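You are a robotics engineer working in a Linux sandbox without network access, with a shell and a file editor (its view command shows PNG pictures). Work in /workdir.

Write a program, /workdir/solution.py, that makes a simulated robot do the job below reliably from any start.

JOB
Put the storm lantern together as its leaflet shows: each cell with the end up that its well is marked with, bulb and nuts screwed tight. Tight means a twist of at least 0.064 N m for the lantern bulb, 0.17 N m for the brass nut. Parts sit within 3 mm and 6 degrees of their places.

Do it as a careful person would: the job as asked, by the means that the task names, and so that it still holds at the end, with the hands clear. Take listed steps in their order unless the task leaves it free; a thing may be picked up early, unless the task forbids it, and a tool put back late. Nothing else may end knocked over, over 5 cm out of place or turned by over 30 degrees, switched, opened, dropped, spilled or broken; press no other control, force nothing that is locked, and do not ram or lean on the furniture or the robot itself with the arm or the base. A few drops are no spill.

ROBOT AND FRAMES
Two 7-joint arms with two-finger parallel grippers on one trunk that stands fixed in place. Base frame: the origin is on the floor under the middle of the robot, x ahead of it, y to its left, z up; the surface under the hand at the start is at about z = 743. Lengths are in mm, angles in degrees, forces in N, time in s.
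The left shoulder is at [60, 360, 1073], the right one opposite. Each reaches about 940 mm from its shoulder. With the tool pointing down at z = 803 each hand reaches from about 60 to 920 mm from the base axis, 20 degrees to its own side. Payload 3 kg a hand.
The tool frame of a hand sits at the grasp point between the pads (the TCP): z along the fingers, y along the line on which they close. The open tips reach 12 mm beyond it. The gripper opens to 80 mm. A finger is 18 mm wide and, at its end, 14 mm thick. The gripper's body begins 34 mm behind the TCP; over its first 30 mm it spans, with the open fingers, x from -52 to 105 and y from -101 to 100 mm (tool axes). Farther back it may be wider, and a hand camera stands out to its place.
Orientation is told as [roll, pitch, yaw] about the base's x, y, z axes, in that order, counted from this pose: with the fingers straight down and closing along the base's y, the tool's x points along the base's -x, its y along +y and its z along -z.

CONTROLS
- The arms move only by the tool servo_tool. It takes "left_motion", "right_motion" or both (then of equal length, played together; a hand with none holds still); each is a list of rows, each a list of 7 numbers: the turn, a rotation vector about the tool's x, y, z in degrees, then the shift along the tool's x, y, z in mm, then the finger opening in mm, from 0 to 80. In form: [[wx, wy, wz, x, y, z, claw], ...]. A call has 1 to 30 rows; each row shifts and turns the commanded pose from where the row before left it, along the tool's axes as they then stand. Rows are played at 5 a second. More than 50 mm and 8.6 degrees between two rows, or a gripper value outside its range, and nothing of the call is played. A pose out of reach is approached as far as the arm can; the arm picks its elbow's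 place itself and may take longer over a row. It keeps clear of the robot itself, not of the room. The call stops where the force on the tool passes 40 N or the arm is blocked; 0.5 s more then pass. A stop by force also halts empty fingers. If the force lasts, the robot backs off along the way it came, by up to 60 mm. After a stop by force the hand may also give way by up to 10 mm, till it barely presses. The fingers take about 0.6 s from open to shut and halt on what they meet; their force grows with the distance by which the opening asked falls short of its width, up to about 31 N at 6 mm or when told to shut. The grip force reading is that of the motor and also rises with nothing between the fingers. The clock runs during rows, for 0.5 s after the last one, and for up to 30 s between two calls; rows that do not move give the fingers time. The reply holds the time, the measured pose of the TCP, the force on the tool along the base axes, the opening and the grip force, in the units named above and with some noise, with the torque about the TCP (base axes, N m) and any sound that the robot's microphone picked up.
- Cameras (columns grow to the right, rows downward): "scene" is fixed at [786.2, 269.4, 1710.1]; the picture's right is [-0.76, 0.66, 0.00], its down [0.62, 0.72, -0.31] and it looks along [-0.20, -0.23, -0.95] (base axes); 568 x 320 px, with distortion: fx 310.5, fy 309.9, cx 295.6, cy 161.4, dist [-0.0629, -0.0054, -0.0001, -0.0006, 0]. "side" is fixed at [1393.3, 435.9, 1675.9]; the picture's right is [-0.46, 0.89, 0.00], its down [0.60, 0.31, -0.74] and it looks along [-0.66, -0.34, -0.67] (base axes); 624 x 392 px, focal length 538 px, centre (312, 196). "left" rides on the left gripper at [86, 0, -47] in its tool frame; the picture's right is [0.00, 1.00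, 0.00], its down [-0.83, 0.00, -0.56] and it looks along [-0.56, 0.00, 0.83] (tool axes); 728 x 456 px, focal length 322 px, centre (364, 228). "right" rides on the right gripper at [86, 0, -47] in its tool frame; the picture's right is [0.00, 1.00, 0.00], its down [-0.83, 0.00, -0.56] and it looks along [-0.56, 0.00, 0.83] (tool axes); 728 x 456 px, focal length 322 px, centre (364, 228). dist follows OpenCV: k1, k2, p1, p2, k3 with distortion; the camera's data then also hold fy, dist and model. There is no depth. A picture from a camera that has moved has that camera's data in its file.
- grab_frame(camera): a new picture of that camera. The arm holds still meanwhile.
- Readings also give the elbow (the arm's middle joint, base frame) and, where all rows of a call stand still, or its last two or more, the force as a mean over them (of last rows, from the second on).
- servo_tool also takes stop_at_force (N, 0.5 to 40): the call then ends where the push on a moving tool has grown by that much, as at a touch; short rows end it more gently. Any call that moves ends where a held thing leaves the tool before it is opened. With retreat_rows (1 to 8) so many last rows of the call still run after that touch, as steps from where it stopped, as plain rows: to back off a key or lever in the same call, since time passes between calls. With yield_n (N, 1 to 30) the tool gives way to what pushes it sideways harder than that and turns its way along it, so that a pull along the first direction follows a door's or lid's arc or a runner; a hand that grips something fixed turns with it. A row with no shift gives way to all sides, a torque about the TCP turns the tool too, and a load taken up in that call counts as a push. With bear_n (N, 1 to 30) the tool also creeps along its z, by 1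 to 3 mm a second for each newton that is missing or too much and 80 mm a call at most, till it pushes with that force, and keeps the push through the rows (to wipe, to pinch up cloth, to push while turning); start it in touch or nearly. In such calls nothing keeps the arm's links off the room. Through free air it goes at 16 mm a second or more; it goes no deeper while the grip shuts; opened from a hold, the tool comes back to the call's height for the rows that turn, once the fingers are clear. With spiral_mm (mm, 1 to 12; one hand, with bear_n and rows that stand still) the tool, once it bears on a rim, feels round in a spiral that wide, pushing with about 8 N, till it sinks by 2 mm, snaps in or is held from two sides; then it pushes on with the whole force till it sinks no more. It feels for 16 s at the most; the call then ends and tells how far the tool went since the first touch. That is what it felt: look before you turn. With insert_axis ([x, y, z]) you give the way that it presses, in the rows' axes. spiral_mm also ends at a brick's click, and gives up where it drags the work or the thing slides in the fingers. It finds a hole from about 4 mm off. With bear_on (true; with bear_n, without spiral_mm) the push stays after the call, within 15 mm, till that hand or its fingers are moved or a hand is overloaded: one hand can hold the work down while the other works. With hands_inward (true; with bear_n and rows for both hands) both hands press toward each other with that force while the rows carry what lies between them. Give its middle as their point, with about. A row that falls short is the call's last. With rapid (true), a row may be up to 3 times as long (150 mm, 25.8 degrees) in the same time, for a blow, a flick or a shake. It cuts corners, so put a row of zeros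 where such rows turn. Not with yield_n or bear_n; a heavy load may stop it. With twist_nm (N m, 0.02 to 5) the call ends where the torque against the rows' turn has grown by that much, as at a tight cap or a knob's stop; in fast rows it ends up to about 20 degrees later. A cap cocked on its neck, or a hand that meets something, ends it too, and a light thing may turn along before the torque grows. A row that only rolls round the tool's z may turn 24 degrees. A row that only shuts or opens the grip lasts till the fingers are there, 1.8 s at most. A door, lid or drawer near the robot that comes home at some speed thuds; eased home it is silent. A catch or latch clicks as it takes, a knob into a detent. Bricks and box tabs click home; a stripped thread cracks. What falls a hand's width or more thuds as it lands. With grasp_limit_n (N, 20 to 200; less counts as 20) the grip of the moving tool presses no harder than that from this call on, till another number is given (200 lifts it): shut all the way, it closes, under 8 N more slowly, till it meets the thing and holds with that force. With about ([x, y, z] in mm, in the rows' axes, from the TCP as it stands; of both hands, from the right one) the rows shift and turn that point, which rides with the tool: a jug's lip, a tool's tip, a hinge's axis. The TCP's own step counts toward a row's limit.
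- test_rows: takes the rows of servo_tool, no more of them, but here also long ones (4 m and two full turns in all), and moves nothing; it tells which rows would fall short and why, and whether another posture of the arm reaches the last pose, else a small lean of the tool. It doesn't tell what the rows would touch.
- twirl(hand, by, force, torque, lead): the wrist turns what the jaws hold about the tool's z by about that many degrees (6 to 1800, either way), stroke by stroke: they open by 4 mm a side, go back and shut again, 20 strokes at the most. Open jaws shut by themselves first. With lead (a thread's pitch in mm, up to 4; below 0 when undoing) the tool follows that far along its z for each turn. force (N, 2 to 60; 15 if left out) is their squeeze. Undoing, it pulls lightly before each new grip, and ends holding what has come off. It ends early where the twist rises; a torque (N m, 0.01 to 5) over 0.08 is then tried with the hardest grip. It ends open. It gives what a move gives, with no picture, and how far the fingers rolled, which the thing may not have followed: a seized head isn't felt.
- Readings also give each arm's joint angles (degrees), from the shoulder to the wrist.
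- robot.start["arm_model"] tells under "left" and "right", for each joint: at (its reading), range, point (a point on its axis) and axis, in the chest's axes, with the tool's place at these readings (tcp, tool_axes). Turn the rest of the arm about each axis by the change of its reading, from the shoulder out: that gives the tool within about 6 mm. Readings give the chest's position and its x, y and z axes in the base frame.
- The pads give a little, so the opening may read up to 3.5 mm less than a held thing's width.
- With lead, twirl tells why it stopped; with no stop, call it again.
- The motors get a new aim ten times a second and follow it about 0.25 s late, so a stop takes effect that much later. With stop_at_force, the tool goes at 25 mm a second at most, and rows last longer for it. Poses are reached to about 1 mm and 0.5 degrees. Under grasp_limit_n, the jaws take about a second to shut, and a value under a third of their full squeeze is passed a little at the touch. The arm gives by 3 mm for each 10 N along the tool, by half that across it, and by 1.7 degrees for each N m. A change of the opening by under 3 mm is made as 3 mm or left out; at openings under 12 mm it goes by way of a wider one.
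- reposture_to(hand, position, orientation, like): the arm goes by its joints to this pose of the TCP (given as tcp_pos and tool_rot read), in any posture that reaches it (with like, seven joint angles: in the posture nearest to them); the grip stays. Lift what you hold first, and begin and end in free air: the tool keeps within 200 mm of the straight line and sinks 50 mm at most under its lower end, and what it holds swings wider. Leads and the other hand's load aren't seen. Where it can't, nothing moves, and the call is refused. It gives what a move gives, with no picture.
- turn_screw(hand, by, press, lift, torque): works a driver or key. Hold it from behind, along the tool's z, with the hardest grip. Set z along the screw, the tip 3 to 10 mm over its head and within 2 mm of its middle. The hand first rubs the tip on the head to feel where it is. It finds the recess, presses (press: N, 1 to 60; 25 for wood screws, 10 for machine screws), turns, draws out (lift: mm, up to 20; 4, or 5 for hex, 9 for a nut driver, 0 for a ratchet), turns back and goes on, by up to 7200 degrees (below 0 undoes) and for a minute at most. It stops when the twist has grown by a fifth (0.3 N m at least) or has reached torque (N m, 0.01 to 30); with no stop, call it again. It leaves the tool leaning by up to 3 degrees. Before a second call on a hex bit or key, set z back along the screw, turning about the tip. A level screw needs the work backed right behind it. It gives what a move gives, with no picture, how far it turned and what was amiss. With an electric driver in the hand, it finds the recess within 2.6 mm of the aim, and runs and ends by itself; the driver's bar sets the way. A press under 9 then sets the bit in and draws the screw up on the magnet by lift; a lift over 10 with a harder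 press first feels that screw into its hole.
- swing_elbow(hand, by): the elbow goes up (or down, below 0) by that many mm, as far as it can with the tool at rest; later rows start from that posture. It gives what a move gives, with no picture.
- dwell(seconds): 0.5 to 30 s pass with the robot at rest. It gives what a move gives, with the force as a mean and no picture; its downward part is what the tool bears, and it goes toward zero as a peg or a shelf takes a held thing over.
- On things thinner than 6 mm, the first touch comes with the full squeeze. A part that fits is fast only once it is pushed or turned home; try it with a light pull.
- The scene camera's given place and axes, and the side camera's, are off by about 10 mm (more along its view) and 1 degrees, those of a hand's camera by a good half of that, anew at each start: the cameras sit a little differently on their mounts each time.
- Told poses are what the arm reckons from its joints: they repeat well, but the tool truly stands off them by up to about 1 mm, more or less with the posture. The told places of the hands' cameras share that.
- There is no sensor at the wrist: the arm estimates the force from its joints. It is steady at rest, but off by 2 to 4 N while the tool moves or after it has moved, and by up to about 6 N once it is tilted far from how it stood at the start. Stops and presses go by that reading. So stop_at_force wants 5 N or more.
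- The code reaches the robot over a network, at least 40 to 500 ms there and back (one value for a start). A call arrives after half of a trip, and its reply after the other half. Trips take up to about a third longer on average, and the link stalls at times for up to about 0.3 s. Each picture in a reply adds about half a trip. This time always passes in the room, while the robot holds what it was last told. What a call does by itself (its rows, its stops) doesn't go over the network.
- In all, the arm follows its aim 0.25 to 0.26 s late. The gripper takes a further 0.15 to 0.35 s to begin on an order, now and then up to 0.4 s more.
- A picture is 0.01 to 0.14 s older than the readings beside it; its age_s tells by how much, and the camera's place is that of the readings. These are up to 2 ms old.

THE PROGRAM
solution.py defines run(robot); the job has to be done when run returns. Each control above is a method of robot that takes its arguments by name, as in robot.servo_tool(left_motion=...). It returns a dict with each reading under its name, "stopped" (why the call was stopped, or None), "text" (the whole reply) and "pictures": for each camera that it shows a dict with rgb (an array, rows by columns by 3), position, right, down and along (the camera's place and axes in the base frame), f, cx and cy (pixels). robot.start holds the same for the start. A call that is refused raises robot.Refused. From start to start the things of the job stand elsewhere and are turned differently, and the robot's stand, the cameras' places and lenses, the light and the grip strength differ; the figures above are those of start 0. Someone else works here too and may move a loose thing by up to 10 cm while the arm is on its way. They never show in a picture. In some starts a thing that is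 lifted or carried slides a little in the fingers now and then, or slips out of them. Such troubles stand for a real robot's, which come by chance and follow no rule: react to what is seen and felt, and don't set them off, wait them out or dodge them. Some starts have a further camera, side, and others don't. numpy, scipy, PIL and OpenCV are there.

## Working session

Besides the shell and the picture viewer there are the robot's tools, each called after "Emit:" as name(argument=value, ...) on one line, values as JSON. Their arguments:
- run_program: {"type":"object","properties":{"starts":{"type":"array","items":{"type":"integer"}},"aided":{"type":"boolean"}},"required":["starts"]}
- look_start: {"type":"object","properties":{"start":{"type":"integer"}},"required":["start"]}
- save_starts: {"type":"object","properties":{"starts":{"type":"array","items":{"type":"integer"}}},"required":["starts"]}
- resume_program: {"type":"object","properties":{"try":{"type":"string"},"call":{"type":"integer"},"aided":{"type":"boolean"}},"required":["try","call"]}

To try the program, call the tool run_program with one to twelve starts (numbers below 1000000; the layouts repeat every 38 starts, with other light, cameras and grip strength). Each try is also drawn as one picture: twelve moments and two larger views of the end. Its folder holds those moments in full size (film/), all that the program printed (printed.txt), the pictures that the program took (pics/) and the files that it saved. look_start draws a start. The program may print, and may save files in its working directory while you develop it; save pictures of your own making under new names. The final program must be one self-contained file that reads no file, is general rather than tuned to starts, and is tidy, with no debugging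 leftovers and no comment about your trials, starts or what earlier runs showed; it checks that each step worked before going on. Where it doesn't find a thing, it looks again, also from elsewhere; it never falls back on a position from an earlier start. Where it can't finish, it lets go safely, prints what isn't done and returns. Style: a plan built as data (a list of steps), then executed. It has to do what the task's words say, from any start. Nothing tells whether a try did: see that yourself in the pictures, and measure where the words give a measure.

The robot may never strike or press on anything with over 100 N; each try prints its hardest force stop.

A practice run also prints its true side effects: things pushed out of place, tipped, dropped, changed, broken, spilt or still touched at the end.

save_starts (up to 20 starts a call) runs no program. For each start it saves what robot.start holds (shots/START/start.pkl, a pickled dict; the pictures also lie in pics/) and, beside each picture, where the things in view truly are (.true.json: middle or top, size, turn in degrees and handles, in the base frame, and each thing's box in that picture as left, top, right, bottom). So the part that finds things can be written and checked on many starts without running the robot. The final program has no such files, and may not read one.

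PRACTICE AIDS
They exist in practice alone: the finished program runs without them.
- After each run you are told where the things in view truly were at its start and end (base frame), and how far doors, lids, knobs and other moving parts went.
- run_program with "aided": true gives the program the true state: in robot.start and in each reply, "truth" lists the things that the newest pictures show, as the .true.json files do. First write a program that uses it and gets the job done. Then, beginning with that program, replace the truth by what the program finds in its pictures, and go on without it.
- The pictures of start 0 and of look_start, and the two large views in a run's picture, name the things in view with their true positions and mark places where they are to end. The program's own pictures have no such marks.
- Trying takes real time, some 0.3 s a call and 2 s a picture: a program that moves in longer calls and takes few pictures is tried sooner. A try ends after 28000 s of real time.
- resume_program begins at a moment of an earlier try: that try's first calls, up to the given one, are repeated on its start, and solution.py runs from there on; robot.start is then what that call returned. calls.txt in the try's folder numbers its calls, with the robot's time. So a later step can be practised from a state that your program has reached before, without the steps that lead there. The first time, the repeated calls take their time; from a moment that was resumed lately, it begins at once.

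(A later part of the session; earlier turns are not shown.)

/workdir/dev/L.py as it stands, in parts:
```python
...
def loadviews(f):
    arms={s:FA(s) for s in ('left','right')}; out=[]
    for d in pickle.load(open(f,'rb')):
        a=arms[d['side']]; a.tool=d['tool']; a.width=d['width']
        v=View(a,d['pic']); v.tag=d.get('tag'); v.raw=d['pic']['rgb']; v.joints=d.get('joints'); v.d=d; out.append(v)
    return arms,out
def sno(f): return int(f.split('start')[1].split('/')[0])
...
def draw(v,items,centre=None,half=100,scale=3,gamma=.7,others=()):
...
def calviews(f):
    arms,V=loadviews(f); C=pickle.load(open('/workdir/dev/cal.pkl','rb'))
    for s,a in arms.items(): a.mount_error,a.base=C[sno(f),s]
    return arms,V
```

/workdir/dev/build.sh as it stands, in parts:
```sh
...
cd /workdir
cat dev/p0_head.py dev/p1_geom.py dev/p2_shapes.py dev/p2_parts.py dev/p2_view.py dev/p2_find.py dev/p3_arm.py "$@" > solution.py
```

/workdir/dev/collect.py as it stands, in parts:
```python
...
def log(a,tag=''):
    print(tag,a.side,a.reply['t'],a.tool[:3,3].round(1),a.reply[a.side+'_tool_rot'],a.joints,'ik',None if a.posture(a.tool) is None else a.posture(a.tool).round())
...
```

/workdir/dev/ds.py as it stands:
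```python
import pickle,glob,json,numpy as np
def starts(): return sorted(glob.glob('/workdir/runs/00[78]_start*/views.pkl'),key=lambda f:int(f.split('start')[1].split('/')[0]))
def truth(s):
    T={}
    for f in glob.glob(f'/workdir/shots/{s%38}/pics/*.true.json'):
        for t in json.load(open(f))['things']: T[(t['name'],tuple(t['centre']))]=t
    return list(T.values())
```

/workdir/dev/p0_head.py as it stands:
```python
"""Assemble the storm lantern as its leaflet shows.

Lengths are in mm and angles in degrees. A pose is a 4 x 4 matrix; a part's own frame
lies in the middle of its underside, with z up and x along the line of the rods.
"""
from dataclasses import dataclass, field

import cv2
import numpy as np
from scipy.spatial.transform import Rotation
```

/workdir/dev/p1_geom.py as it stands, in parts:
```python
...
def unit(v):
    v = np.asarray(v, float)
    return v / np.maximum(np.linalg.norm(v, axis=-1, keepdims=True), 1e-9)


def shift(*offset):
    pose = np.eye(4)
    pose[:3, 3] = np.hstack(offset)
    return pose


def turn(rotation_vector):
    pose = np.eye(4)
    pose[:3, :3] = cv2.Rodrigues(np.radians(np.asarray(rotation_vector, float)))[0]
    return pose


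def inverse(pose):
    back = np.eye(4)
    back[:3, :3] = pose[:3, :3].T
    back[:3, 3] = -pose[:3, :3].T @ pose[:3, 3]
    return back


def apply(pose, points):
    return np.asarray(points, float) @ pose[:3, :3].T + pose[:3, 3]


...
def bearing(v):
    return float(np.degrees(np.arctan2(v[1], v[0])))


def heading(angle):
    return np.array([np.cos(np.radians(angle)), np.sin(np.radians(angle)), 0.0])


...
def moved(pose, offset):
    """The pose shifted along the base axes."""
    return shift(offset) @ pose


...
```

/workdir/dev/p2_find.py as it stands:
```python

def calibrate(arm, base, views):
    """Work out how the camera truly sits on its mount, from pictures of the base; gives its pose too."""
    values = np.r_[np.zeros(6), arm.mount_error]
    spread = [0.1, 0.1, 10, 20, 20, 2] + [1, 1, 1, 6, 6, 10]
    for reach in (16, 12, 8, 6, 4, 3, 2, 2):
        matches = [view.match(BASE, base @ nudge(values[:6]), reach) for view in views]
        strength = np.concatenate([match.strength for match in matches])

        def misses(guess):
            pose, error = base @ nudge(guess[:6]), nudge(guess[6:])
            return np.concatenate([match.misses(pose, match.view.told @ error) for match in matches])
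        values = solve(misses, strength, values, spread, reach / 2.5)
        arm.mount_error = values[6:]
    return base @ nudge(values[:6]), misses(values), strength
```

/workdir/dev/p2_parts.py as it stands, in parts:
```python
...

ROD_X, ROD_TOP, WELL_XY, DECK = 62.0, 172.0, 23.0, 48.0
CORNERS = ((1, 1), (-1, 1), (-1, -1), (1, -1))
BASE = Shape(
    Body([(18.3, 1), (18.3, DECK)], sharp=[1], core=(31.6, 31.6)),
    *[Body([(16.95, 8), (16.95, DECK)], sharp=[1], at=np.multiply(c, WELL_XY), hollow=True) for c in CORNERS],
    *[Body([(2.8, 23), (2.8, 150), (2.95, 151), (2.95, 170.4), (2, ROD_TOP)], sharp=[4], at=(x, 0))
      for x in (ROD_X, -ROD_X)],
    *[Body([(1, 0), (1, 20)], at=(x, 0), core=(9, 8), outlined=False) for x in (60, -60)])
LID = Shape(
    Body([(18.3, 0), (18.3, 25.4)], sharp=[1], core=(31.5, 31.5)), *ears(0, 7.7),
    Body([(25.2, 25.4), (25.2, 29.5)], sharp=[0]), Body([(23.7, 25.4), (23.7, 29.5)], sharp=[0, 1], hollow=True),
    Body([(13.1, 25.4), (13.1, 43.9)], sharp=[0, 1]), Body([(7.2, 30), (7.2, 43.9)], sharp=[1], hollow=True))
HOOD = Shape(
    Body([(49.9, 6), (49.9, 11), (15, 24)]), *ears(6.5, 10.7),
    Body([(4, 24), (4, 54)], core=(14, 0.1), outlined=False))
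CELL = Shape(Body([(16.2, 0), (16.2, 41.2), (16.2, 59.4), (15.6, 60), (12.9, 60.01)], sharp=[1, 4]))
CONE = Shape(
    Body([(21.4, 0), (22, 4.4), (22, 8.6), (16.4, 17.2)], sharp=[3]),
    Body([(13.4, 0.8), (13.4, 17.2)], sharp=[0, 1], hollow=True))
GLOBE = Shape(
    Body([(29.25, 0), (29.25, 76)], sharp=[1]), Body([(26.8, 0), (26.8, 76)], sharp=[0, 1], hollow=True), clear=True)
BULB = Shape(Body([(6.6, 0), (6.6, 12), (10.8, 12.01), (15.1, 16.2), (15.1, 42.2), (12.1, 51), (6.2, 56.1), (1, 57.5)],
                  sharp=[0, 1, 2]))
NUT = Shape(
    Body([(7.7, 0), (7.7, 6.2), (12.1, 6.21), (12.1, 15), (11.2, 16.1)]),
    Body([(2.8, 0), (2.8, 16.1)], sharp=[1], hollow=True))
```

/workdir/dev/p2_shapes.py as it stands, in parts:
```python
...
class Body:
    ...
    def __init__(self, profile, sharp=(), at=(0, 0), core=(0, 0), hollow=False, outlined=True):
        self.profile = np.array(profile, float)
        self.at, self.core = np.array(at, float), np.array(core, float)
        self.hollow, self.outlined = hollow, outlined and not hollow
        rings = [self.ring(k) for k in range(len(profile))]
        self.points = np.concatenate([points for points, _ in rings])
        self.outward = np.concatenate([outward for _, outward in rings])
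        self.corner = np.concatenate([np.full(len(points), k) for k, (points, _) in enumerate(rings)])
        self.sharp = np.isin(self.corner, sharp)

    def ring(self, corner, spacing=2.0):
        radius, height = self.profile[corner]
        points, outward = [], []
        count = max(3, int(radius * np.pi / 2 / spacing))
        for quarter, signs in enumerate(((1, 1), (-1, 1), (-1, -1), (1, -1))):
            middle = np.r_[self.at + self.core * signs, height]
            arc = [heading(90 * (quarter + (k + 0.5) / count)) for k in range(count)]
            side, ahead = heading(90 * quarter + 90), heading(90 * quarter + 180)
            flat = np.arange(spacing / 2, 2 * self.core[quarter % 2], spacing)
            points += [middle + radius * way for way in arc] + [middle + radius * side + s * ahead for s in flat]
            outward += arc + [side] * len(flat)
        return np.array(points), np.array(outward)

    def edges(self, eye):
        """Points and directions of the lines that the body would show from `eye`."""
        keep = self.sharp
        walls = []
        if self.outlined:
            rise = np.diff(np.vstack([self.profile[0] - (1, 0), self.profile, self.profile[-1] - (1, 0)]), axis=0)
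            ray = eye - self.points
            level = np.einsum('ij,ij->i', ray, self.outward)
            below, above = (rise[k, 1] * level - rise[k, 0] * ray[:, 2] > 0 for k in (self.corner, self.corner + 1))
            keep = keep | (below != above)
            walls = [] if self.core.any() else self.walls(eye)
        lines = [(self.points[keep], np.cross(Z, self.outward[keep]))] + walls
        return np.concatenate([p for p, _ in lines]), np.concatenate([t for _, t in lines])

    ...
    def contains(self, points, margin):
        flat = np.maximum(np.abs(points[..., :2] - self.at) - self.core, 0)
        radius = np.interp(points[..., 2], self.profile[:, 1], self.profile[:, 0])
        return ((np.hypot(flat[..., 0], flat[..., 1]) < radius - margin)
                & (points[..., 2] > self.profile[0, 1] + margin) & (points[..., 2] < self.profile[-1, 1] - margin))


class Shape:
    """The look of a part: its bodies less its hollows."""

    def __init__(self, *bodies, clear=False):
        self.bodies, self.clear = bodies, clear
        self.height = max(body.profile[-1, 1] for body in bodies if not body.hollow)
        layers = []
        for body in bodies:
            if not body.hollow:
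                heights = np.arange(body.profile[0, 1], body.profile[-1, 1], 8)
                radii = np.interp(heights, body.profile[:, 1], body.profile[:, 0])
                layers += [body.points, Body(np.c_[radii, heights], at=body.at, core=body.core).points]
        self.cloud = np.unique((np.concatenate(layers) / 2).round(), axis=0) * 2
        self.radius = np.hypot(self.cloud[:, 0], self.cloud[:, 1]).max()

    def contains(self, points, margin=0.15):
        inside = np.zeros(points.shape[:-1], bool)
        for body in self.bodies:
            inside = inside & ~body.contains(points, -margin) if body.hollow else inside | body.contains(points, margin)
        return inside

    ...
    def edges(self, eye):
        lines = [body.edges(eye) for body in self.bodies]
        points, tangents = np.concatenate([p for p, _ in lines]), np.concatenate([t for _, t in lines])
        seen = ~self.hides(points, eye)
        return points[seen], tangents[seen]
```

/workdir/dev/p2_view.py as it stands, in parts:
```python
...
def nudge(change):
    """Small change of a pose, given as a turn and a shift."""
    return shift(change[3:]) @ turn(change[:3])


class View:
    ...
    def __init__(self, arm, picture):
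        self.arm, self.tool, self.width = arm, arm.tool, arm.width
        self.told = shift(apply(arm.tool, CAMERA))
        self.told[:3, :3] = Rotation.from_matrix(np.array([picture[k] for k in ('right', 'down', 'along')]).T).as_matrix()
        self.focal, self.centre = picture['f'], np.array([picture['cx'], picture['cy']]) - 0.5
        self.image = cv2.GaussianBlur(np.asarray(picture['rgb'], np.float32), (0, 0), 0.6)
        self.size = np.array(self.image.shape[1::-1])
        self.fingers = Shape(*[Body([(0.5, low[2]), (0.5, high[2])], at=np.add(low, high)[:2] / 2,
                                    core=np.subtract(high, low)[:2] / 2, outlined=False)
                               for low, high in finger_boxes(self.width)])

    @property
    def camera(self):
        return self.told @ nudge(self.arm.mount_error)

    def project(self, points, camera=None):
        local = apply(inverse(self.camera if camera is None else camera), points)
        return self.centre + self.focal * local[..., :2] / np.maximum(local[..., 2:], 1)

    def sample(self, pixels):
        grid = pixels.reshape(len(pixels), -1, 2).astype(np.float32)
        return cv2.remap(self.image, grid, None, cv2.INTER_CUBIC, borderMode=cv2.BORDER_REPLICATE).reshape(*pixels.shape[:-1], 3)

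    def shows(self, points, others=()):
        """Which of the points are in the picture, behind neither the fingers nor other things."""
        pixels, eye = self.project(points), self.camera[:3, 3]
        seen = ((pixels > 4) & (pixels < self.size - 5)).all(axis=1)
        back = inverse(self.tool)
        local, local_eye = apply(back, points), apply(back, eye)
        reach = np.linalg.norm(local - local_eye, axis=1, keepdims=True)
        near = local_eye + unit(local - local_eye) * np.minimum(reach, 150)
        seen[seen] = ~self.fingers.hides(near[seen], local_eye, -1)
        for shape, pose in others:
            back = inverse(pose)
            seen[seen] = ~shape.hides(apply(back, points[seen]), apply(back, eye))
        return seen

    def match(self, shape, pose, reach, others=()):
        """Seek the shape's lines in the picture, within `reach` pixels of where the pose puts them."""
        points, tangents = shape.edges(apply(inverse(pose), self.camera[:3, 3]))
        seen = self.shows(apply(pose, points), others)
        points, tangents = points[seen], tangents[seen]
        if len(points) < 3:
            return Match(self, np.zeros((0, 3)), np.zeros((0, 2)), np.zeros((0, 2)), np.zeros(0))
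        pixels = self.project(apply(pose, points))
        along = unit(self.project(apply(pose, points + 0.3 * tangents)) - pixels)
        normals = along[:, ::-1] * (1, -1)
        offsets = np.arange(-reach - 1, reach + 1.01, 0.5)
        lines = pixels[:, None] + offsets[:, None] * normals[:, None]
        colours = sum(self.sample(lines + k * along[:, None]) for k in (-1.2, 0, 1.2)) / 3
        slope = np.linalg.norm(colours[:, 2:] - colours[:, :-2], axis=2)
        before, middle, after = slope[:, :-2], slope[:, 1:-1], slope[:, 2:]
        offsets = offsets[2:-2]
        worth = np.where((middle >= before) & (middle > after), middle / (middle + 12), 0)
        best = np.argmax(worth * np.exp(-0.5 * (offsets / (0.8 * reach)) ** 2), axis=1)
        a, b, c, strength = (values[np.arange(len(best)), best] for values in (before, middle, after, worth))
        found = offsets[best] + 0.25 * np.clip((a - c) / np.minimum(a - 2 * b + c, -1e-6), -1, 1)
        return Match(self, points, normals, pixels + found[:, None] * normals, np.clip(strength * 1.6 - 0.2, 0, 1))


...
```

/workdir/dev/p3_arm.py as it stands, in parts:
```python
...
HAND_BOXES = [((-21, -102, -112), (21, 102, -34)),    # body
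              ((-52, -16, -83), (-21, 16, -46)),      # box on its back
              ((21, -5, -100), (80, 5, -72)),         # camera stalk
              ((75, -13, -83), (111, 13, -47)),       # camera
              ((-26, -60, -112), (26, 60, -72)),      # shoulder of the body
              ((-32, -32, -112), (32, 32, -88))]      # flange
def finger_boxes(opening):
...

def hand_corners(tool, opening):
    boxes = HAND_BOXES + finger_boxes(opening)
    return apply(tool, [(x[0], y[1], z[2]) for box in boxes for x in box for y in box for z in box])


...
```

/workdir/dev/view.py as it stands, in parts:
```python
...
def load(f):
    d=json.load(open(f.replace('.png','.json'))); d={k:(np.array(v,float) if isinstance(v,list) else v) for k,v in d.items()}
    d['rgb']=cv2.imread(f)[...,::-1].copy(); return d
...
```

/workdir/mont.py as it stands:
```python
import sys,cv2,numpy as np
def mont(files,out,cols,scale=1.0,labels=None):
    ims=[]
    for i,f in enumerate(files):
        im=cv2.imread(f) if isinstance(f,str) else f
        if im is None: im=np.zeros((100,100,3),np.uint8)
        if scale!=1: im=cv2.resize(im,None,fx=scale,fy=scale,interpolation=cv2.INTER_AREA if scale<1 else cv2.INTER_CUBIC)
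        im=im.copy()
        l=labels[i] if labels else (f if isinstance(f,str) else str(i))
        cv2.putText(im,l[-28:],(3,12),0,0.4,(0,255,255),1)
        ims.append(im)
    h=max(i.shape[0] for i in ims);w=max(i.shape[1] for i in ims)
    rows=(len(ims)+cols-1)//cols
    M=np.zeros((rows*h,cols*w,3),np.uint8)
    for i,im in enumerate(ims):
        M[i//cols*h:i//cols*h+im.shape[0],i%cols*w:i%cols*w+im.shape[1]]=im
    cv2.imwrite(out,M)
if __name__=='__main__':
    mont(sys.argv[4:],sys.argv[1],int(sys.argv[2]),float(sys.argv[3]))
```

```bash
cd /workdir; python - <<'E'
s=open('dev/p2_view.py').read()
old=s[s.index("        self.fingers = Shape("):s.index("    @property")]
s=s.replace(old,'''        self.free = np.zeros(self.image.shape[:2], np.uint8)
        self.free[4:-4, 4:-4] = 1
        for box in finger_boxes(self.width):
            outline = self.project(apply(self.tool, box_corners(box, 1.5)))
            cv2.fillConvexPoly(self.free, cv2.convexHull(outline.round().astype(np.int32)), 0)

''')
s=s.replace('''        self.size = np.array(self.image.shape[1::-1])
''','')
old=s[s.index("        pixels, eye = self.project(points), self.camera[:3, 3]"):s.index("        for shape, pose in others:")]
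s=s.replace(old,'''        columns, rows = np.clip(self.project(points).round(), 0, np.array(self.free.shape[::-1]) - 1).astype(int).T
        seen, eye = self.free[rows, columns] > 0, self.camera[:3, 3]
''')
s=s.replace('''        self.free = np.zeros(self.image.shape[:2], np.uint8)
        self.free[4:-4, 4:-4] = 1
        for box in finger_boxes(self.width):
            outline = self.project(apply(self.tool, box_corners(box, 1.5)))
            cv2.fillConvexPoly(self.free, cv2.convexHull(outline.round().astype(np.int32)), 0)

''','''        self.mask_fingers()

    def mask_fingers(self):
        self.free = np.zeros(self.image.shape[:2], np.uint8)
        self.free[4:-4, 4:-4] = 1
        for box in finger_boxes(self.width):
            outline = self.project(apply(self.tool, box_corners(box, 1.0)))
            cv2.fillConvexPoly(self.free, cv2.convexHull(outline.round().astype(np.int32)), 0)

''')
open('dev/p2_view.py','w').write(s)
s=open('dev/p3_arm.py').read()
s=s.replace('''def hand_corners(tool, opening):
    boxes = HAND_BOXES + finger_boxes(opening)
    return apply(tool, [(x[0], y[1], z[2]) for box in boxes for x in box for y in box for z in box])
''','''def box_corners(box, margin=0.0):
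    ends = np.add(box, [[-margin], [margin]])
    return np.array([(x, y, z) for x in ends[:, 0] for y in ends[:, 1] for z in ends[:, 2]])


def hand_corners(tool, opening):
    return apply(tool, np.concatenate([box_corners(box) for box in HAND_BOXES + finger_boxes(opening)]))
''')
open('dev/p3_arm.py','w').write(s)
s=open('dev/L.py').read()
s=s.replace("    return arms,V\n","    for v in V: v.mask_fingers()\n    return arms,V\n")
open('dev/L.py','w').write(s)
E
cat >> dev/p2_find.py <<'E'


class Survey:
    """Pictures laid onto level planes over a square of the table."""
    GRID = 2.0

    def __init__(self, views, middle, half):
        self.views, self.corner = views, np.array(middle[:2], float) - half
        self.size = int(2 * half / self.GRID) + 1
        self.levels = {}

    def lines_at(self, height):
        """How strongly, and at which doubled angle, the pictures show a line at each grid point."""
        if height not in self.levels:
            total, count = np.zeros((2, self.size, self.size), np.float32), 0
            ys, xs = np.mgrid[:self.size, :self.size].astype(np.float32) * self.GRID
            for view in self.views:
                plane = inverse(view.camera) @ shift(self.corner, height)
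                local = plane[:3][:, [0, 1, 3]] * (self.GRID, self.GRID, 1)
                lens = np.array([[view.focal, 0, view.centre[0]], [0, view.focal, view.centre[1]], [0, 0, 1]])
                flat, free = (cv2.warpPerspective(image, lens @ local, xs.shape, flags=cv2.INTER_LINEAR | cv2.WARP_INVERSE_MAP)
                              for image in (view.image, view.free))
                eye = (view.camera[:3, 3] - np.r_[self.corner, height]).astype(np.float32)
                steepness = eye[2] ** 2 / ((xs - eye[0]) ** 2 + (ys - eye[1]) ** 2 + eye[2] ** 2)
                ahead = plane[2, 0] * xs + plane[2, 1] * ys + plane[2, 3] > 0
                weight = cv2.erode(free, np.ones((3, 3))) * ahead * np.clip(steepness * 2 - 0.6, 0, 1).astype(np.float32)
                dx, dy = (cv2.Sobel(flat, -1, *order, scale=1 / 8) for order in ((1, 0), (0, 1)))
                xx, yy, xy = (np.einsum('ijk,ijk->ij', a, b) for a, b in ((dx, dx), (dy, dy), (dx, dy)))
                total += np.array([xx - yy, 2 * xy]) * (weight / (xx + yy + 6))
                count = count + weight
            self.levels[height] = total / (count + 0.25)
        return self.levels[height]

    def candidates(self, shape, rest, yaws, number):
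        """The likeliest poses of a shape that lies on the table as `rest` says."""
        points, tangents = shape.edges(apply(inverse(rest), (3, 2, 3000)))
        points, tangents = apply(rest, points), tangents @ rest[:3, :3].T
        low = (np.abs(tangents[:, 2]) < 0.5) & (points[:, 2] < 100)
        points, tangents = points[low], tangents[low]
        heights = (points[:, 2] / 4).round() * 4
        half = int(np.hypot(points[:, 0], points[:, 1]).max() / self.GRID) + 2
        scores = []
        for yaw in yaws:
            columns, rows = (apply(turn(yaw * Z), points)[:, :2] / self.GRID + half).round().astype(int).T
            angles = 2 * (np.arctan2(tangents[:, 1], tangents[:, 0]) + np.radians(yaw + 90))
            score = 0
            for height in np.unique(heights):
                here = heights == height
                for lines, part in zip(self.lines_at(TABLE + height), (np.cos(angles), np.sin(angles))):
                    kernel = np.zeros((2 * half + 1,) * 2, np.float32)
                    np.add.at(kernel, (rows[here], columns[here]), part[here] / len(points))
                    score = score + cv2.filter2D(lines, -1, kernel, borderType=cv2.BORDER_CONSTANT)
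            scores.append(score)
        scores = np.array(scores)
        best = scores.max(axis=0)
        rows, columns = np.nonzero((best == cv2.dilate(best, np.ones((9, 9)))) & (best > 0.08))
        order = np.argsort(-best[rows, columns])[:number]
        return [(shift(self.corner + self.GRID * np.array([column, row]), TABLE)
                 @ turn(yaws[scores[:, row, column].argmax()] * Z) @ rest, best[row, column])
                for row, column in zip(rows[order], columns[order])]
TABLE=743
E
cat > /tmp/t5.py <<'E'
exec(open('/workdir/dev/L.py').read())
I=np.eye(4)
K={'lantern base':(BASE,I,np.arange(0,180,6),1),'battery lid':(LID,I,np.arange(0,180,6),1),'lantern hood':(HOOD,I,np.arange(0,180,6),1),'lantern cell':(CELL,I,[0],4),'brass nut':(NUT,I,[0],2),
'reflector cone':(CONE,I,[0],1),'lantern globe':(GLOBE,I,[0],1),'lantern bulb':(BULB,shift(-29,0,15.1)@turn(90*Y),np.arange(0,360,10),1)}
for f in starts()[int(sys.argv[1])::2]:
    arms,V=calviews(f); t0=time.time()
    S=Survey(V,(580,-60),400); out=[]
    for n,(sh,rest,yaws,cnt) in K.items():
        T=[t for t in truth(sno(f)) if t['name']==n]
        c=S.candidates(sh,rest,yaws,cnt+5); o=[]
        for p,sc in c:
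            mid=apply(p,[0,0,sh.height/2]); d=min(np.hypot(*(mid-t['centre'])[:2]) for t in T)
            o.append(('*' if d<6 else '')+'%d'%(100*sc))
        out.append(n.split()[1]+' '+','.join(o[:cnt+2]))
    print(sno(f),'%.1fs'%(time.time()-t0),' | '.join(out))
E
export OMP_NUM_THREADS=1; python /tmp/t5.py 0 & python /tmp/t5.py 1; wait
```

```text
1 6.6s base *81,37,35 | lid *67,24,23 | hood *63,30,27 | cell *74,*64,*62,*44,39,38 | nut *74,*67,65,63 | cone *63,54,53 | globe *60,26,24 | bulb *60,46,41
4 6.8s base *80,36,35 | lid *57,22,22 | hood *53,26,25 | cell *66,*57,*55,37,36,36 | nut *47,*47,44,41 | cone 54,44,39 | globe *43,27,25 | bulb 43,*42,42
7 7.0s base *82,35,34 | lid *68,26,21 | hood *62,28,25 | cell *67,*60,*53,43,*41,39 | nut *71,67,61,*42 | cone 62,*62,56 | globe *53,28,25 | bulb *62,41,40
12 6.9s base *83,41,38 | lid *68,30,29 | hood *63,33,29 | cell *72,*61,*59,*52,42,40 | nut *67,*66,65,61 | cone *68,64,58 | globe *61,25,23 | bulb *59,44,44
23 6.6s base *75,34,34 | lid *62,27,23 | hood *67,25,25 | cell *72,*72,*65,*38,38,37 | nut 65,61,*55,*52 | cone 58,*53,39 | globe *64,26,25 | bulb *61,45,42
27 6.4s base *81,39,35 | lid *69,30,28 | hood *72,33,29 | cell *70,*52,*49,*47,42,41 | nut *76,67,*54,54 | cone 67,*65,47 | globe *58,31,26 | bulb *52,41,41
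34 6.4s base *83,39,36 | lid *60,41,33 | hood *60,40,27 | cell *74,*70,*69,*64,39,36 | nut *71,62,58,55 | cone *57,47,47 | globe *62,32,31 | bulb *60,41,39
0 6.6s base *84,41,37 | lid *67,32,29 | hood *64,32,29 | cell *67,*60,*59,*51,40,39 | nut 69,*68,67,*60 | cone *67,57,54 | globe *55,24,23 | bulb *65,42,42
2 6.8s base *81,38,37 | lid *65,28,27 | hood *74,30,27 | cell *68,*65,*49,*46,38,38 | nut *69,*66,62,50 | cone *61,58,54 | globe *55,27,26 | bulb *58,40,40
5 7.0s base *83,37,35 | lid *63,31,27 | hood *74,27,26 | cell *73,*67,*63,*56,40,38 | nut 63,*59,49,*36 | cone 49,*49,40 | globe *58,26,25 | bulb *56,42,40
9 6.9s base *83,36,36 | lid *53,40,28 | hood *64,41,26 | cell *76,*71,*61,*56,38,37 | nut *71,*69,67,61 | cone *69,55,49 | globe *60,35,32 | bulb *59,40,39
16 6.7s base *79,39,37 | lid *65,31,26 | hood *65,28,27 | cell *75,*66,*63,*56,42,40 | nut *73,*70,69,51 | cone 61,57,*53 | globe *53,23,22 | bulb *61,42,40
25 6.6s base *85,37,35 | lid *61,28,25 | hood *63,24,23 | cell *75,*68,*54,*43,40,37 | nut *68,67,64,*51 | cone *65,58,49 | globe *63,27,25 | bulb *62,44,41
31 6.4s base *84,42,36 | lid *62,28,27 | hood *72,29,25 | cell *65,*62,*60,*53,43,40 | nut *72,68,*66,54 | cone 66,64,61 | globe *62,28,25 | bulb *58,44,41
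```

```bash
cd /workdir; cat > /tmp/t6.py <<'E'
exec(open('/workdir/dev/L.py').read())
F={sno(f):f for f in starts()}; ims=[];lab=[]
for s,n,key in ((5,'brass nut','tilt'),(7,'brass nut','tilt'),(34,'brass nut','x'),(4,'reflector cone','x'),(31,'reflector cone','x'),(12,'lantern cell','tilt')):
    arms,V=calviews(F[s]); T=[t for t in truth(s) if t['name']==n]
    t=max(T,key=lambda t:t['tilt'] if key=='tilt' else t['centre'][0]); print(s,t)
    c=np.array([t['centre']],float); vs=sorted([v for v in V if v.shows(c)[0]],key=lambda v:np.linalg.norm(c-v.camera[:3,3]))
    vs=(vs+vs)[:4]
    for v in vs: ims.append(draw(v,[],c[0],45,2.6)); lab.append(f'{s} {np.linalg.norm(c-v.camera[:3,3]):.0f}')
mont(ims,'pics/m.png',8,1,lab)
E
python /tmp/t6.py; python - <<'E'
import sys; sys.path.insert(0,'/workdir/dev')
from ds import *
for s in range(38):
    o=[f"{t['name'].split()[-1]}{[int(x) for x in t['centre']]}t{t['tilt']}" for t in truth(s) if t['name'].split()[0] in('lantern','brass','battery','reflector') and 'size' in t and (abs(t['tilt']-(90 if 'bulb' in t['name'] else 0))>1 or abs(t['foot_top_z'][0]-743)>1)]
    if o: print(s,o)
print(set(t['name'] for s in range(38) for t in truth(s)))
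E
```

```text
5 {'name': 'brass nut', 'centre': [392.0, 224.0, 751.0], 'size': [25.0, 25.0, 16.0], 'yaw': -8.0, 'tilt': 42, 'foot_top_z': [734.0, 768.0], 'box': [316, 0, 342, 20]}
7 {'name': 'brass nut', 'centre': [686.0, 221.0, 750.0], 'size': [25.0, 25.0, 16.0], 'yaw': 33.0, 'tilt': 15, 'foot_top_z': [737.0, 762.0], 'box': [294, 236, 315, 256]}
34 {'name': 'brass nut', 'centre': [913.0, -213.0, 751.0], 'size': [25.0, 25.0, 16.0], 'yaw': 118.0, 'tilt': 0, 'foot_top_z': [743.0, 759.0], 'box': [128, 354, 147, 364]}
4 {'name': 'reflector cone', 'centre': [697.0, 162.0, 751.0], 'size': [44.0, 44.0, 17.0], 'yaw': -86.0, 'tilt': 0, 'foot_top_z': [743.0, 760.0], 'box': [284, 215, 318, 246]}
31 {'name': 'reflector cone', 'centre': [648.0, 155.0, 751.0], 'size': [44.0, 44.0, 17.0], 'yaw': -176.0, 'tilt': 0, 'foot_top_z': [743.0, 760.0], 'box': [314, 214, 349, 247]}
12 {'name': 'lantern cell', 'centre': [784.0, 180.0, 772.0], 'size': [33.0, 33.0, 61.0], 'yaw': 158.0, 'tilt': 9, 'foot_top_z': [738.0, 805.0], 'box': [359, 228, 390, 273]}
5 ['nut[392, 224, 751]t42']
7 ['nut[686, 221, 750]t15']
12 ['cell[784, 180, 772]t9']
16 ['cell[649, 223, 773]t10']
25 ['nut[568, 123, 749]t13']
27 ['nut[417, 222, 748]t0']
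31 ['cell[569, 172, 773]t11']
34 ['bulb[575, -115, 756]t98']
{'lantern bulb', 'thumb nut', 'brass nut', 'lantern globe', 'salad oil bottle', 'battery lid', 'storm lantern leaflet', 'spinner crank', 'reflector cone', 'spinner lid', 'spinner basket', 'salad spinner', 'small tier', 'large tier', 'lid', 'lantern base', 'largest tier', 'auger cap', 'lantern hood', 'lantern cell'}
```

View /workdir/pics/m.png

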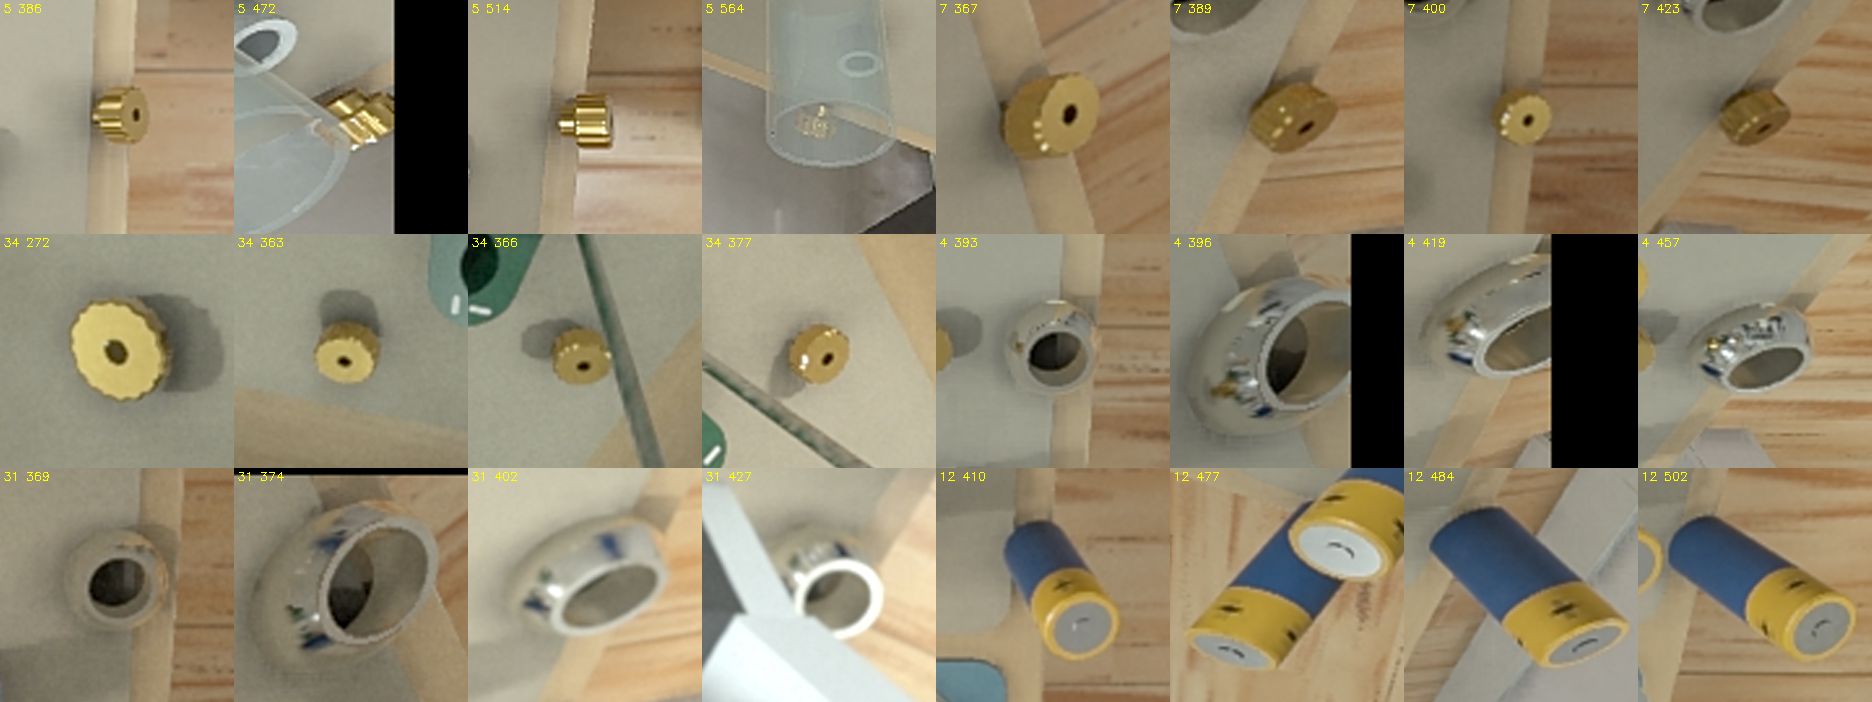

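```bash
cd /workdir; python - <<'E'
s=open('dev/p2_shapes.py').read()
a=s.index("class Shape:"); b=s.index("    def contains(self, points, margin=0.15):")
s=s[:a]+'''class Shape:
    """The look of a part: its bodies less its hollows."""

    def __init__(self, *bodies, clear=False):
        self.bodies, self.clear = bodies, clear
        skin = np.concatenate([body.skin() for body in bodies if not body.hollow])
        skin = skin[self.contains(skin, -0.1) & ~self.contains(skin, 0.5)]
        self.cloud = skin[np.unique((skin / 3).round(), axis=0, return_index=True)[1]]
        self.height = skin[:, 2].max()
        self.radius = np.hypot(skin[:, 0], skin[:, 1]).max()

'''+s[b:]
s=s.replace('''        rings = [self.ring(k) for k in range(len(profile))]''','''        rings = [self.ring(*corner) for corner in self.profile]''')
s=s.replace('''    def ring(self, corner, spacing=2.0):
        radius, height = self.profile[corner]
''','''    def ring(self, radius, height, spacing=2.0):
''')
s=s.replace('''    def edges(self, eye):
        """Points and directions of the lines''','''    def skin(self):
        """Points all over the top and the sides."""
        line = np.vstack([(0, self.profile[-1, 1]), self.profile[::-1]])
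        rings = [self.ring(*corner)[0] for a, b in zip(line, line[1:])
                 for corner in np.linspace(b, a, int(np.linalg.norm(a - b) / 4) + 2)]
        xs, ys = np.meshgrid(*[np.arange(-half, half + 1, 4) for half in self.core])
        top = np.c_[xs.ravel(), ys.ravel(), np.zeros(xs.size)] + np.r_[self.at, self.profile[-1, 1]]
        return np.concatenate(rings + [top])

    def edges(self, eye):
        """Points and directions of the lines''')
open('dev/p2_shapes.py','w').write(s)

s=open('dev/p2_view.py').read()
a=s.index("    def match(self")
s=s[:a]+'''    def match(self, things, reach, others=()):
        """Seek the lines of (shape, pose) pairs within `reach` pixels of where they should show."""
        points, tangents = [], []
        for k, (shape, pose) in enumerate(things):
            own, ways = shape.edges(apply(inverse(pose), self.camera[:3, 3]))
            seen = self.shows(apply(pose, own), [*things[:k], *things[k + 1:], *others])
            points.append(apply(pose, own[seen]))
            tangents.append(ways[seen] @ pose[:3, :3].T)
        points, tangents = np.concatenate(points), np.concatenate(tangents)
        if not len(points):
            return Match(self, points, np.zeros((0, 2)), np.zeros((0, 2)), np.zeros(0))
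        pixels = self.project(points)
        along = unit(self.project(points + 0.3 * tangents) - pixels)
        normals = along[:, ::-1] * (1, -1)
        offsets = np.arange(-reach - 1, reach + 1.01, 0.5)
        lines = pixels[:, None] + offsets[:, None] * normals[:, None]
        colours = sum(self.sample(lines + k * along[:, None]) for k in (-1.2, 0, 1.2)) / 3
        slope = np.linalg.norm(colours[:, 2:] - colours[:, :-2], axis=2)
        before, middle, after = slope[:, :-2], slope[:, 1:-1], slope[:, 2:]
        offsets = offsets[2:-2]
        worth = np.where((middle >= before) & (middle > after), middle / (middle + 12), 0)
        best = np.argmax(worth * np.exp(-0.5 * (offsets / (0.8 * reach)) ** 2), axis=1)
        a, b, c, strength = (values[np.arange(len(best)), best] for values in (before, middle, after, worth))
        found = offsets[best] + 0.25 * np.clip((a - c) / np.minimum(a - 2 * b + c, -1e-6), -1, 1)
        return Match(self, points, normals, pixels + found[:, None] * normals, np.clip(strength * 1.6 - 0.2, 0, 1))


@dataclass
class Match:
    """Points in the room, with the lines in a picture that they should lie on."""
    view: View
    points: np.ndarray
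    normals: np.ndarray
    pixels: np.ndarray
    strength: np.ndarray

    def misses(self, motion, camera=None):
        return np.einsum('ij,ij->i', self.view.project(apply(motion, self.points), camera) - self.pixels, self.normals)


def solve(misses, strength, start, spread, scale):
    """Robust least squares; each unknown is expected within its `spread` of zero."""
    values, free = np.array(start, float), np.flatnonzero(spread)
    for _ in range(4):
        now = misses(values)
        slopes = np.array([misses(values + 0.01 * np.eye(len(values))[k]) - now for k in free]).T / 0.01
        weighted = slopes.T * (strength / (1 + (now / scale) ** 2) ** 2)
        prior = 1 / np.asarray(spread, float)[free] ** 2
        values[free] -= np.linalg.solve(weighted @ slopes + np.diag(prior), weighted @ now + prior * values[free])
    return values


def fit(things, views, pivot, spread, others=(), reach=6):
    """The motion that lays the things' lines onto the pictures, and the share of the lines found.

    `spread` tells how far they may turn about, and shift along, the axes of `pivot`.
    """
    def motion(values):
        return pivot @ nudge(values) @ inverse(pivot)

    def misses(values):
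        return np.concatenate([match.misses(motion(values) @ inverse(tried)) for match in matches])
    change = np.zeros(6)
    for within in [r for r in (24, 16, 11, 8, 6, 4, 3, 2) if r <= reach]:
        tried = motion(change)
        matches = [view.match([(shape, tried @ pose) for shape, pose in things], within, others) for view in views]
        strength = np.concatenate([match.strength for match in matches])
        if len(strength) < 15:
            return np.eye(4), 0.0
        change = solve(misses, strength, change, spread, within / 2.5)
    return motion(change), float(np.mean(np.minimum(2 * strength, 1) * np.exp(-misses(change) ** 2)))
'''
open('dev/p2_view.py','w').write(s)

s=open('dev/p2_find.py').read()
a=s.index("class Survey:")
s='''

# ---------------------------------------------------------------- finding things

'''+s[a:].replace("TABLE=743\n","")
a=s.index("        return [(shift(self.corner + self.GRID")
s=s[:a]+'''        return [shift(self.corner + self.GRID * np.array([columns[k], rows[k]]), TABLE)
                @ turn(yaws[scores[:, rows[k], columns[k]].argmax()] * Z) @ rest for k in order]

    def find(self, kind, tilts, number, known):
        """Parts of a kind that rest at one of the tilts and are none of the known ones, the surest first."""
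        found = []
        for tilt in tilts:
            yaws = np.arange(0, 180, 6) if not kind.round else np.arange(0, 360, 12) if tilt % 180 else [0]
            for pose in self.candidates(kind.shape, kind.resting(tilt), yaws, number + 4 + len(known)):
                part = Part(kind, pose)
                if not any(part.overlaps(other) for other in known):
                    found.append((rate(part, self.views, known), part))
        parts = []
        for score, part in sorted(found, key=lambda pair: -pair[0]):
            part.score = score
            if score > kind.least_score and not any(part.overlaps(other) for other in [*known, *parts]):
                parts.append(part)
        return parts[:number]


def best_views(views, part, others):
    """The nearest pictures of the part, all from the same camera."""
    probes = part.cloud[::max(1, len(part.cloud) // 40)]

    def worth(view):
        ray = view.camera[:3, 3] - part.middle
        return view.shows(probes, others).mean() ** 2 * ray[2] / (ray @ ray)
    ranked = sorted(((worth(view), view) for view in views), key=lambda pair: -pair[0])
    top, first = ranked[0]
    return [view for value, view in ranked if view.arm is first.arm and value >= top / 2][:3]


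def rate(part, views, known):
    """Fit a part that rests on the table to the pictures; returns how sure it is that it is there."""
    others = [other.thing for other in known if np.linalg.norm(other.middle - part.middle) < 250]
    views = best_views(views, part, others)
    tilt = 6 if part.kind.tippy else 0.2
    motion, score = fit([part.thing], views, shift(part.middle), (tilt, tilt, 6, 4, 4, 1), others)
    part.pose = motion @ part.pose
    return score * min(1.0, 0.3 + 1.4 * colour_share(part, views, others))


def colour_share(part, views, others):
    """Share of the part's telltale spots that show in the colour they should have."""
    hits = []
    for view in views:
        round_it = np.array([np.r_[part.middle[:2], TABLE] + 50 * heading(a) for a in range(0, 360, 20)])
        ground = np.median(view.sample(view.project(round_it))[:, 1]) + 3
        for test, spots in part.kind.colours:
            spots = apply(part.pose, spots)
            spots = spots[view.shows(spots, [part.thing, *others])]
            if len(spots):
                red, green, blue = np.log(np.maximum(view.sample(view.project(spots)), 0) + 3).T
                hits += list(test(red - green, blue - green, green - np.log(ground)))
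    return float(np.mean(hits)) if hits else 1.0


def calibrate(arm, base, views):
    """Work out from pictures of the base how the camera truly sits on its mount.

    Returns the base's pose as this arm reckons it, and the share of the base's lines found.
    """
    def misses(values):
        motion, error = base @ nudge(values[:6]) @ inverse(base), nudge(values[6:])
        return np.concatenate([match.misses(motion @ inverse(pose) @ shift(0, 0, 0), match.view.told @ error)
                               for match, pose in zip(matches, tried)])
    tried, matches = [], []
    for view in views:
        for pose in Survey([view], base[:3, 3], 110).candidates(BASE, np.eye(4), bearing(base[:3, 0]) + np.array([-3, 0, 3]), 1):
            motion, score = fit([(BASE, pose)], [view], pose, (0.7, 0.7, 3, 5, 5, 10), reach=8)
            if score > 0.5:
                tried.append(motion @ pose @ inverse(base))
                matches.append(view.match([(BASE, motion @ pose)], 2))
    if len(matches) < 4:
        return base, 0.0
    values, spread = np.zeros(12), (0.05, 0.05, 10, 20, 20, 2, 1, 1, 1, 6, 6, 10)
    for scale in (100, 10, 3, 1, 0.8):
        strength = np.concatenate([match.strength for match in matches])
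        values = solve(misses, strength, values, spread, scale)
    arm.mount_error = values[6:]
    for view in views:
        view.mask_fingers()
    return base @ nudge(values[:6]), float(np.mean(np.abs(misses(values))[strength > 0.3] < 1))
'''.replace(" @ shift(0, 0, 0)","")
open('dev/p2_find.py','w').write(s)
E
cat >> dev/p2_parts.py <<'E'


# Colour tests take the logarithms of red : green, blue : green, and green : the green of the table nearby.

def green(red, blue, light):
    return red < -0.13


def yellow(red, blue, light):
    return (blue < -0.42) & (red > -0.05) & (light > -1)


def navy(red, blue, light):
    return (blue > -0.05) & (red < 0.03)


def white(red, blue, light):
    return (light > 0.1) & (np.abs(red) < 0.15) & (blue > -0.22)


def shade(red, blue, light):
    return (light < -0.3) & (red > -0.15)


def plain(red, blue, light):
    return (np.abs(light) < 0.45) & (red > -0.15) & (blue > -0.45)


def circle(radius, height):
    return np.array([radius * heading(angle) + height * Z for angle in range(0, 360, 30)])


@dataclass(eq=False)
class Kind:
    """What a sort of part looks like, how it may rest, and where it can be gripped."""
    name: str
    shape: Shape
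    count: int
    colours: list
    tilts: tuple = (0,)         # of its axis at rest on the table; the usual one first
    width: float = 0.0          # between the pads
    grips: tuple = ()           # (height of the grasp point, angle of the tool to the part's axis)
    round: bool = True
    tippy: bool = False
    least_score: float = 0.45

    def resting(self, tilt):
        """Its pose on a table at the origin."""
        pose = turn(tilt * Y) @ shift(0, 0, -self.shape.height / 2)
        return moved(pose, -apply(pose, self.shape.cloud)[:, 2].min() * Z)


KINDS = {kind.name: kind for kind in (
    Kind('base', BASE, 1, [(green, circle(46, DECK + 0.1))], round=False),
    Kind('battery lid', LID, 1, [(green, circle(40, 25.5)), (white, circle(10, 44))], round=False, width=26.2,
         grips=[(39, 0), (41, 15), (43, 30), (44, 42)]),
    Kind('hood', HOOD, 1, [(green, circle(40, 15))], round=False, width=8,
         grips=[(48, 0), (48, 15), (48, 30), (48, 42)]),
    Kind('globe', GLOBE, 1, [], tilts=(0, 90), width=58.5, least_score=0.3,
         grips=[(68, 0), (66, 15), (64, 30), (62, 42), (20, 90), (8, 180)]),
    Kind('cell', CELL, 4, [(yellow, circle(14.5, 60.1)), (yellow, circle(16.3, 45)), (navy, circle(16.3, 22))],
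         tilts=(0, 90, 180), width=32.4, tippy=True,
         grips=[(55, 0), (52, 15), (50, 30), (49, 42), (44, 90), (16, 90), (5, 180)]),
    Kind('bulb', BULB, 1, [(white, circle(15.2, 35)), (white, circle(12.3, 51))], tilts=(90,), width=30.2, tippy=True,
         grips=[(46, 0), (24, 60), (24, 75), (24, 90), (24, 105), (24, 120)]),
    Kind('reflector cone', CONE, 1, [(shade, circle(7, 1)), (plain, circle(19.5, 13))], tilts=(0, 180), width=44,
         grips=[(13.5, 0), (15, 15), (16, 30), (16, 42), (3, 180)], least_score=0.35),
    Kind('brass nut', NUT, 2, [(yellow, circle(7.5, 16.2)), (yellow, circle(12.2, 11))], tilts=(0, 40, 75, 180),
         width=24.2, tippy=True, grips=[(18, 0), (16, 15), (16, 30), (16, 42), (11, 90), (4, 180)]))}


@dataclass(eq=False)
class Part:
    kind: Kind
    pose: np.ndarray
    placed: bool = False

    @property
    def thing(self):
        return self.kind.shape, self.pose

    @property
    def cloud(self):
        return apply(self.pose, self.kind.shape.cloud)

    @property
    def middle(self):
        return apply(self.pose, (0, 0, min(self.kind.shape.height, 76) / 2))

    def overlaps(self, other):
        if np.linalg.norm(self.middle - other.middle) > 160:
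            return False
        gaps = cKDTree(other.cloud[:, :2]).query(self.cloud[::3, :2])[0]
        return np.mean(gaps < 3) > 0.3
E
sed -i 's/^from scipy.spatial.transform import Rotation/from scipy.spatial import cKDTree\nfrom scipy.spatial.transform import Rotation/' dev/p0_head.py
sed -i 's/^ROD_X, ROD_TOP, WELL_XY, DECK = /TABLE = 743.0\nROD_X, ROD_TOP, WELL_XY, DECK = /' dev/p2_parts.py
cat > /tmp/t5.py <<'E'
exec(open('/workdir/dev/L.py').read())
C={}
for f in starts()[int(sys.argv[1])::2]:
    arms,V=loadviews(f); t0=time.time(); out=[]
    for a in arms.values():
        vs=[v for v in V if v.arm is a]
        b=Survey(vs[:2],(580,-60),400).find(KINDS['base'],[0],1,[])
        if not b: b=[base]
        a.base,q=calibrate(a,b[0].pose,vs); base=Part(KINDS['base'],a.base); out.append('%d/%d'%(100*getattr(b[0],'score',0),100*q)); C[sno(f),a.side]=(a.mount_error,a.base)
    S=Survey(V,(580,-60),400); known=[base]
    for n,k in list(KINDS.items())[1:]:
        T=[t for t in truth(sno(f)) if t['name'].endswith(n)]
        ls=k.least_score; k.least_score=0
        c=S.find(k,k.tilts[:2 if 'nut' in n else 1],k.count+2,known); o=[]; k.least_score=ls
        for p in c:
            d=min(np.linalg.norm(p.middle-t['centre']) for t in T)
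            o.append(('*' if d<5 else '')+'%d'%(100*p.score))
        known+=c[:k.count]
        out.append(n.split()[-1]+' '+','.join(o))
    print(sno(f),'%.0fs'%(time.time()-t0),' | '.join(out))
pickle.dump(C,open('/tmp/cal%s.pkl'%sys.argv[1],'wb'))
E
export OMP_NUM_THREADS=1; python /tmp/t5.py 0 & python /tmp/t5.py 1; wait; python -c "
import pickle
pickle.dump({**pickle.load(open('/tmp/cal0.pkl','rb')),**pickle.load(open('/tmp/cal1.pkl','rb'))},open('/workdir/dev/cal.pkl','wb'))"
```

```text
0 18s 51/93 | 54/90 | lid *68,28,24 | hood *73,19,14 | globe *68,24,23 | cell *88,*84,*80,*73,18,15 | bulb *83,54,46 | cone *83,37,35 | nut *85,*80,63,19
2 17s 61/91 | 82/93 | lid *85,33,28 | hood *85,16,15 | globe *68,40,36 | cell *93,*92,*91,*89,20,16 | bulb *86,53,43 | cone *74,50,46 | nut *86,*82,62,46
5 16s 91/96 | 81/96 | lid *82,26,24 | hood *86,16,10 | globe *64,35,24 | cell *91,*88,*85,*77,17,15 | bulb *87,43,17 | cone *77,45,37 | nut *87,*67,49,45
9 16s 91/95 | 51/86 | lid *87,25,23 | hood *71,23,11 | globe *55,42,38 | cell *94,*86,*85,*75,29,24 | bulb *87,38,30 | cone *85,61,30 | nut *83,*82,36,18
16 16s 0/0 | 61/92 | lid 29,*26,25 | hood *84,27,24 | globe *40,33,22 | cell *88,*88,61,57,15,12 | bulb *44,43,36 | cone 45,38,32 | nut *88,*50,46,42
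25 16s 61/88 | 57/93 | lid *83,31,19 | hood *80,20,19 | globe *65,37,26 | cell *92,*87,*86,*81,13,12 | bulb *90,55,21 | cone *82,44,33 | nut *81,*77,50,41
31 16s 94/93 | 48/87 | lid *81,18,11 | hood *73,19,5 | globe *58,36,21 | cell *87,*86,*86,*80,24,13 | bulb *77,46,16 | cone *73,43,41 | nut *87,*79,44,40Traceback (most recent call last):
  File "/tmp/t5.py", line 8, in <module>
    if not b: b=[base]
                 ^^^^
NameError: name 'base' is not defined. Did you mean: 'False'?
Traceback (most recent call last):
  File "<string>", line 3, in <module>
    pickle.dump({**pickle.load(open('/tmp/cal0.pkl','rb')),**pickle.load(open('/tmp/cal1.pkl','rb'))},open('/workdir/dev/cal.pkl','wb'))
                                                                         ~~~~^^^^^^^^^^^^^^^^^^^^^^
FileNotFoundError: [Errno 2] No such file or directory: '/tmp/cal1.pkl'
```

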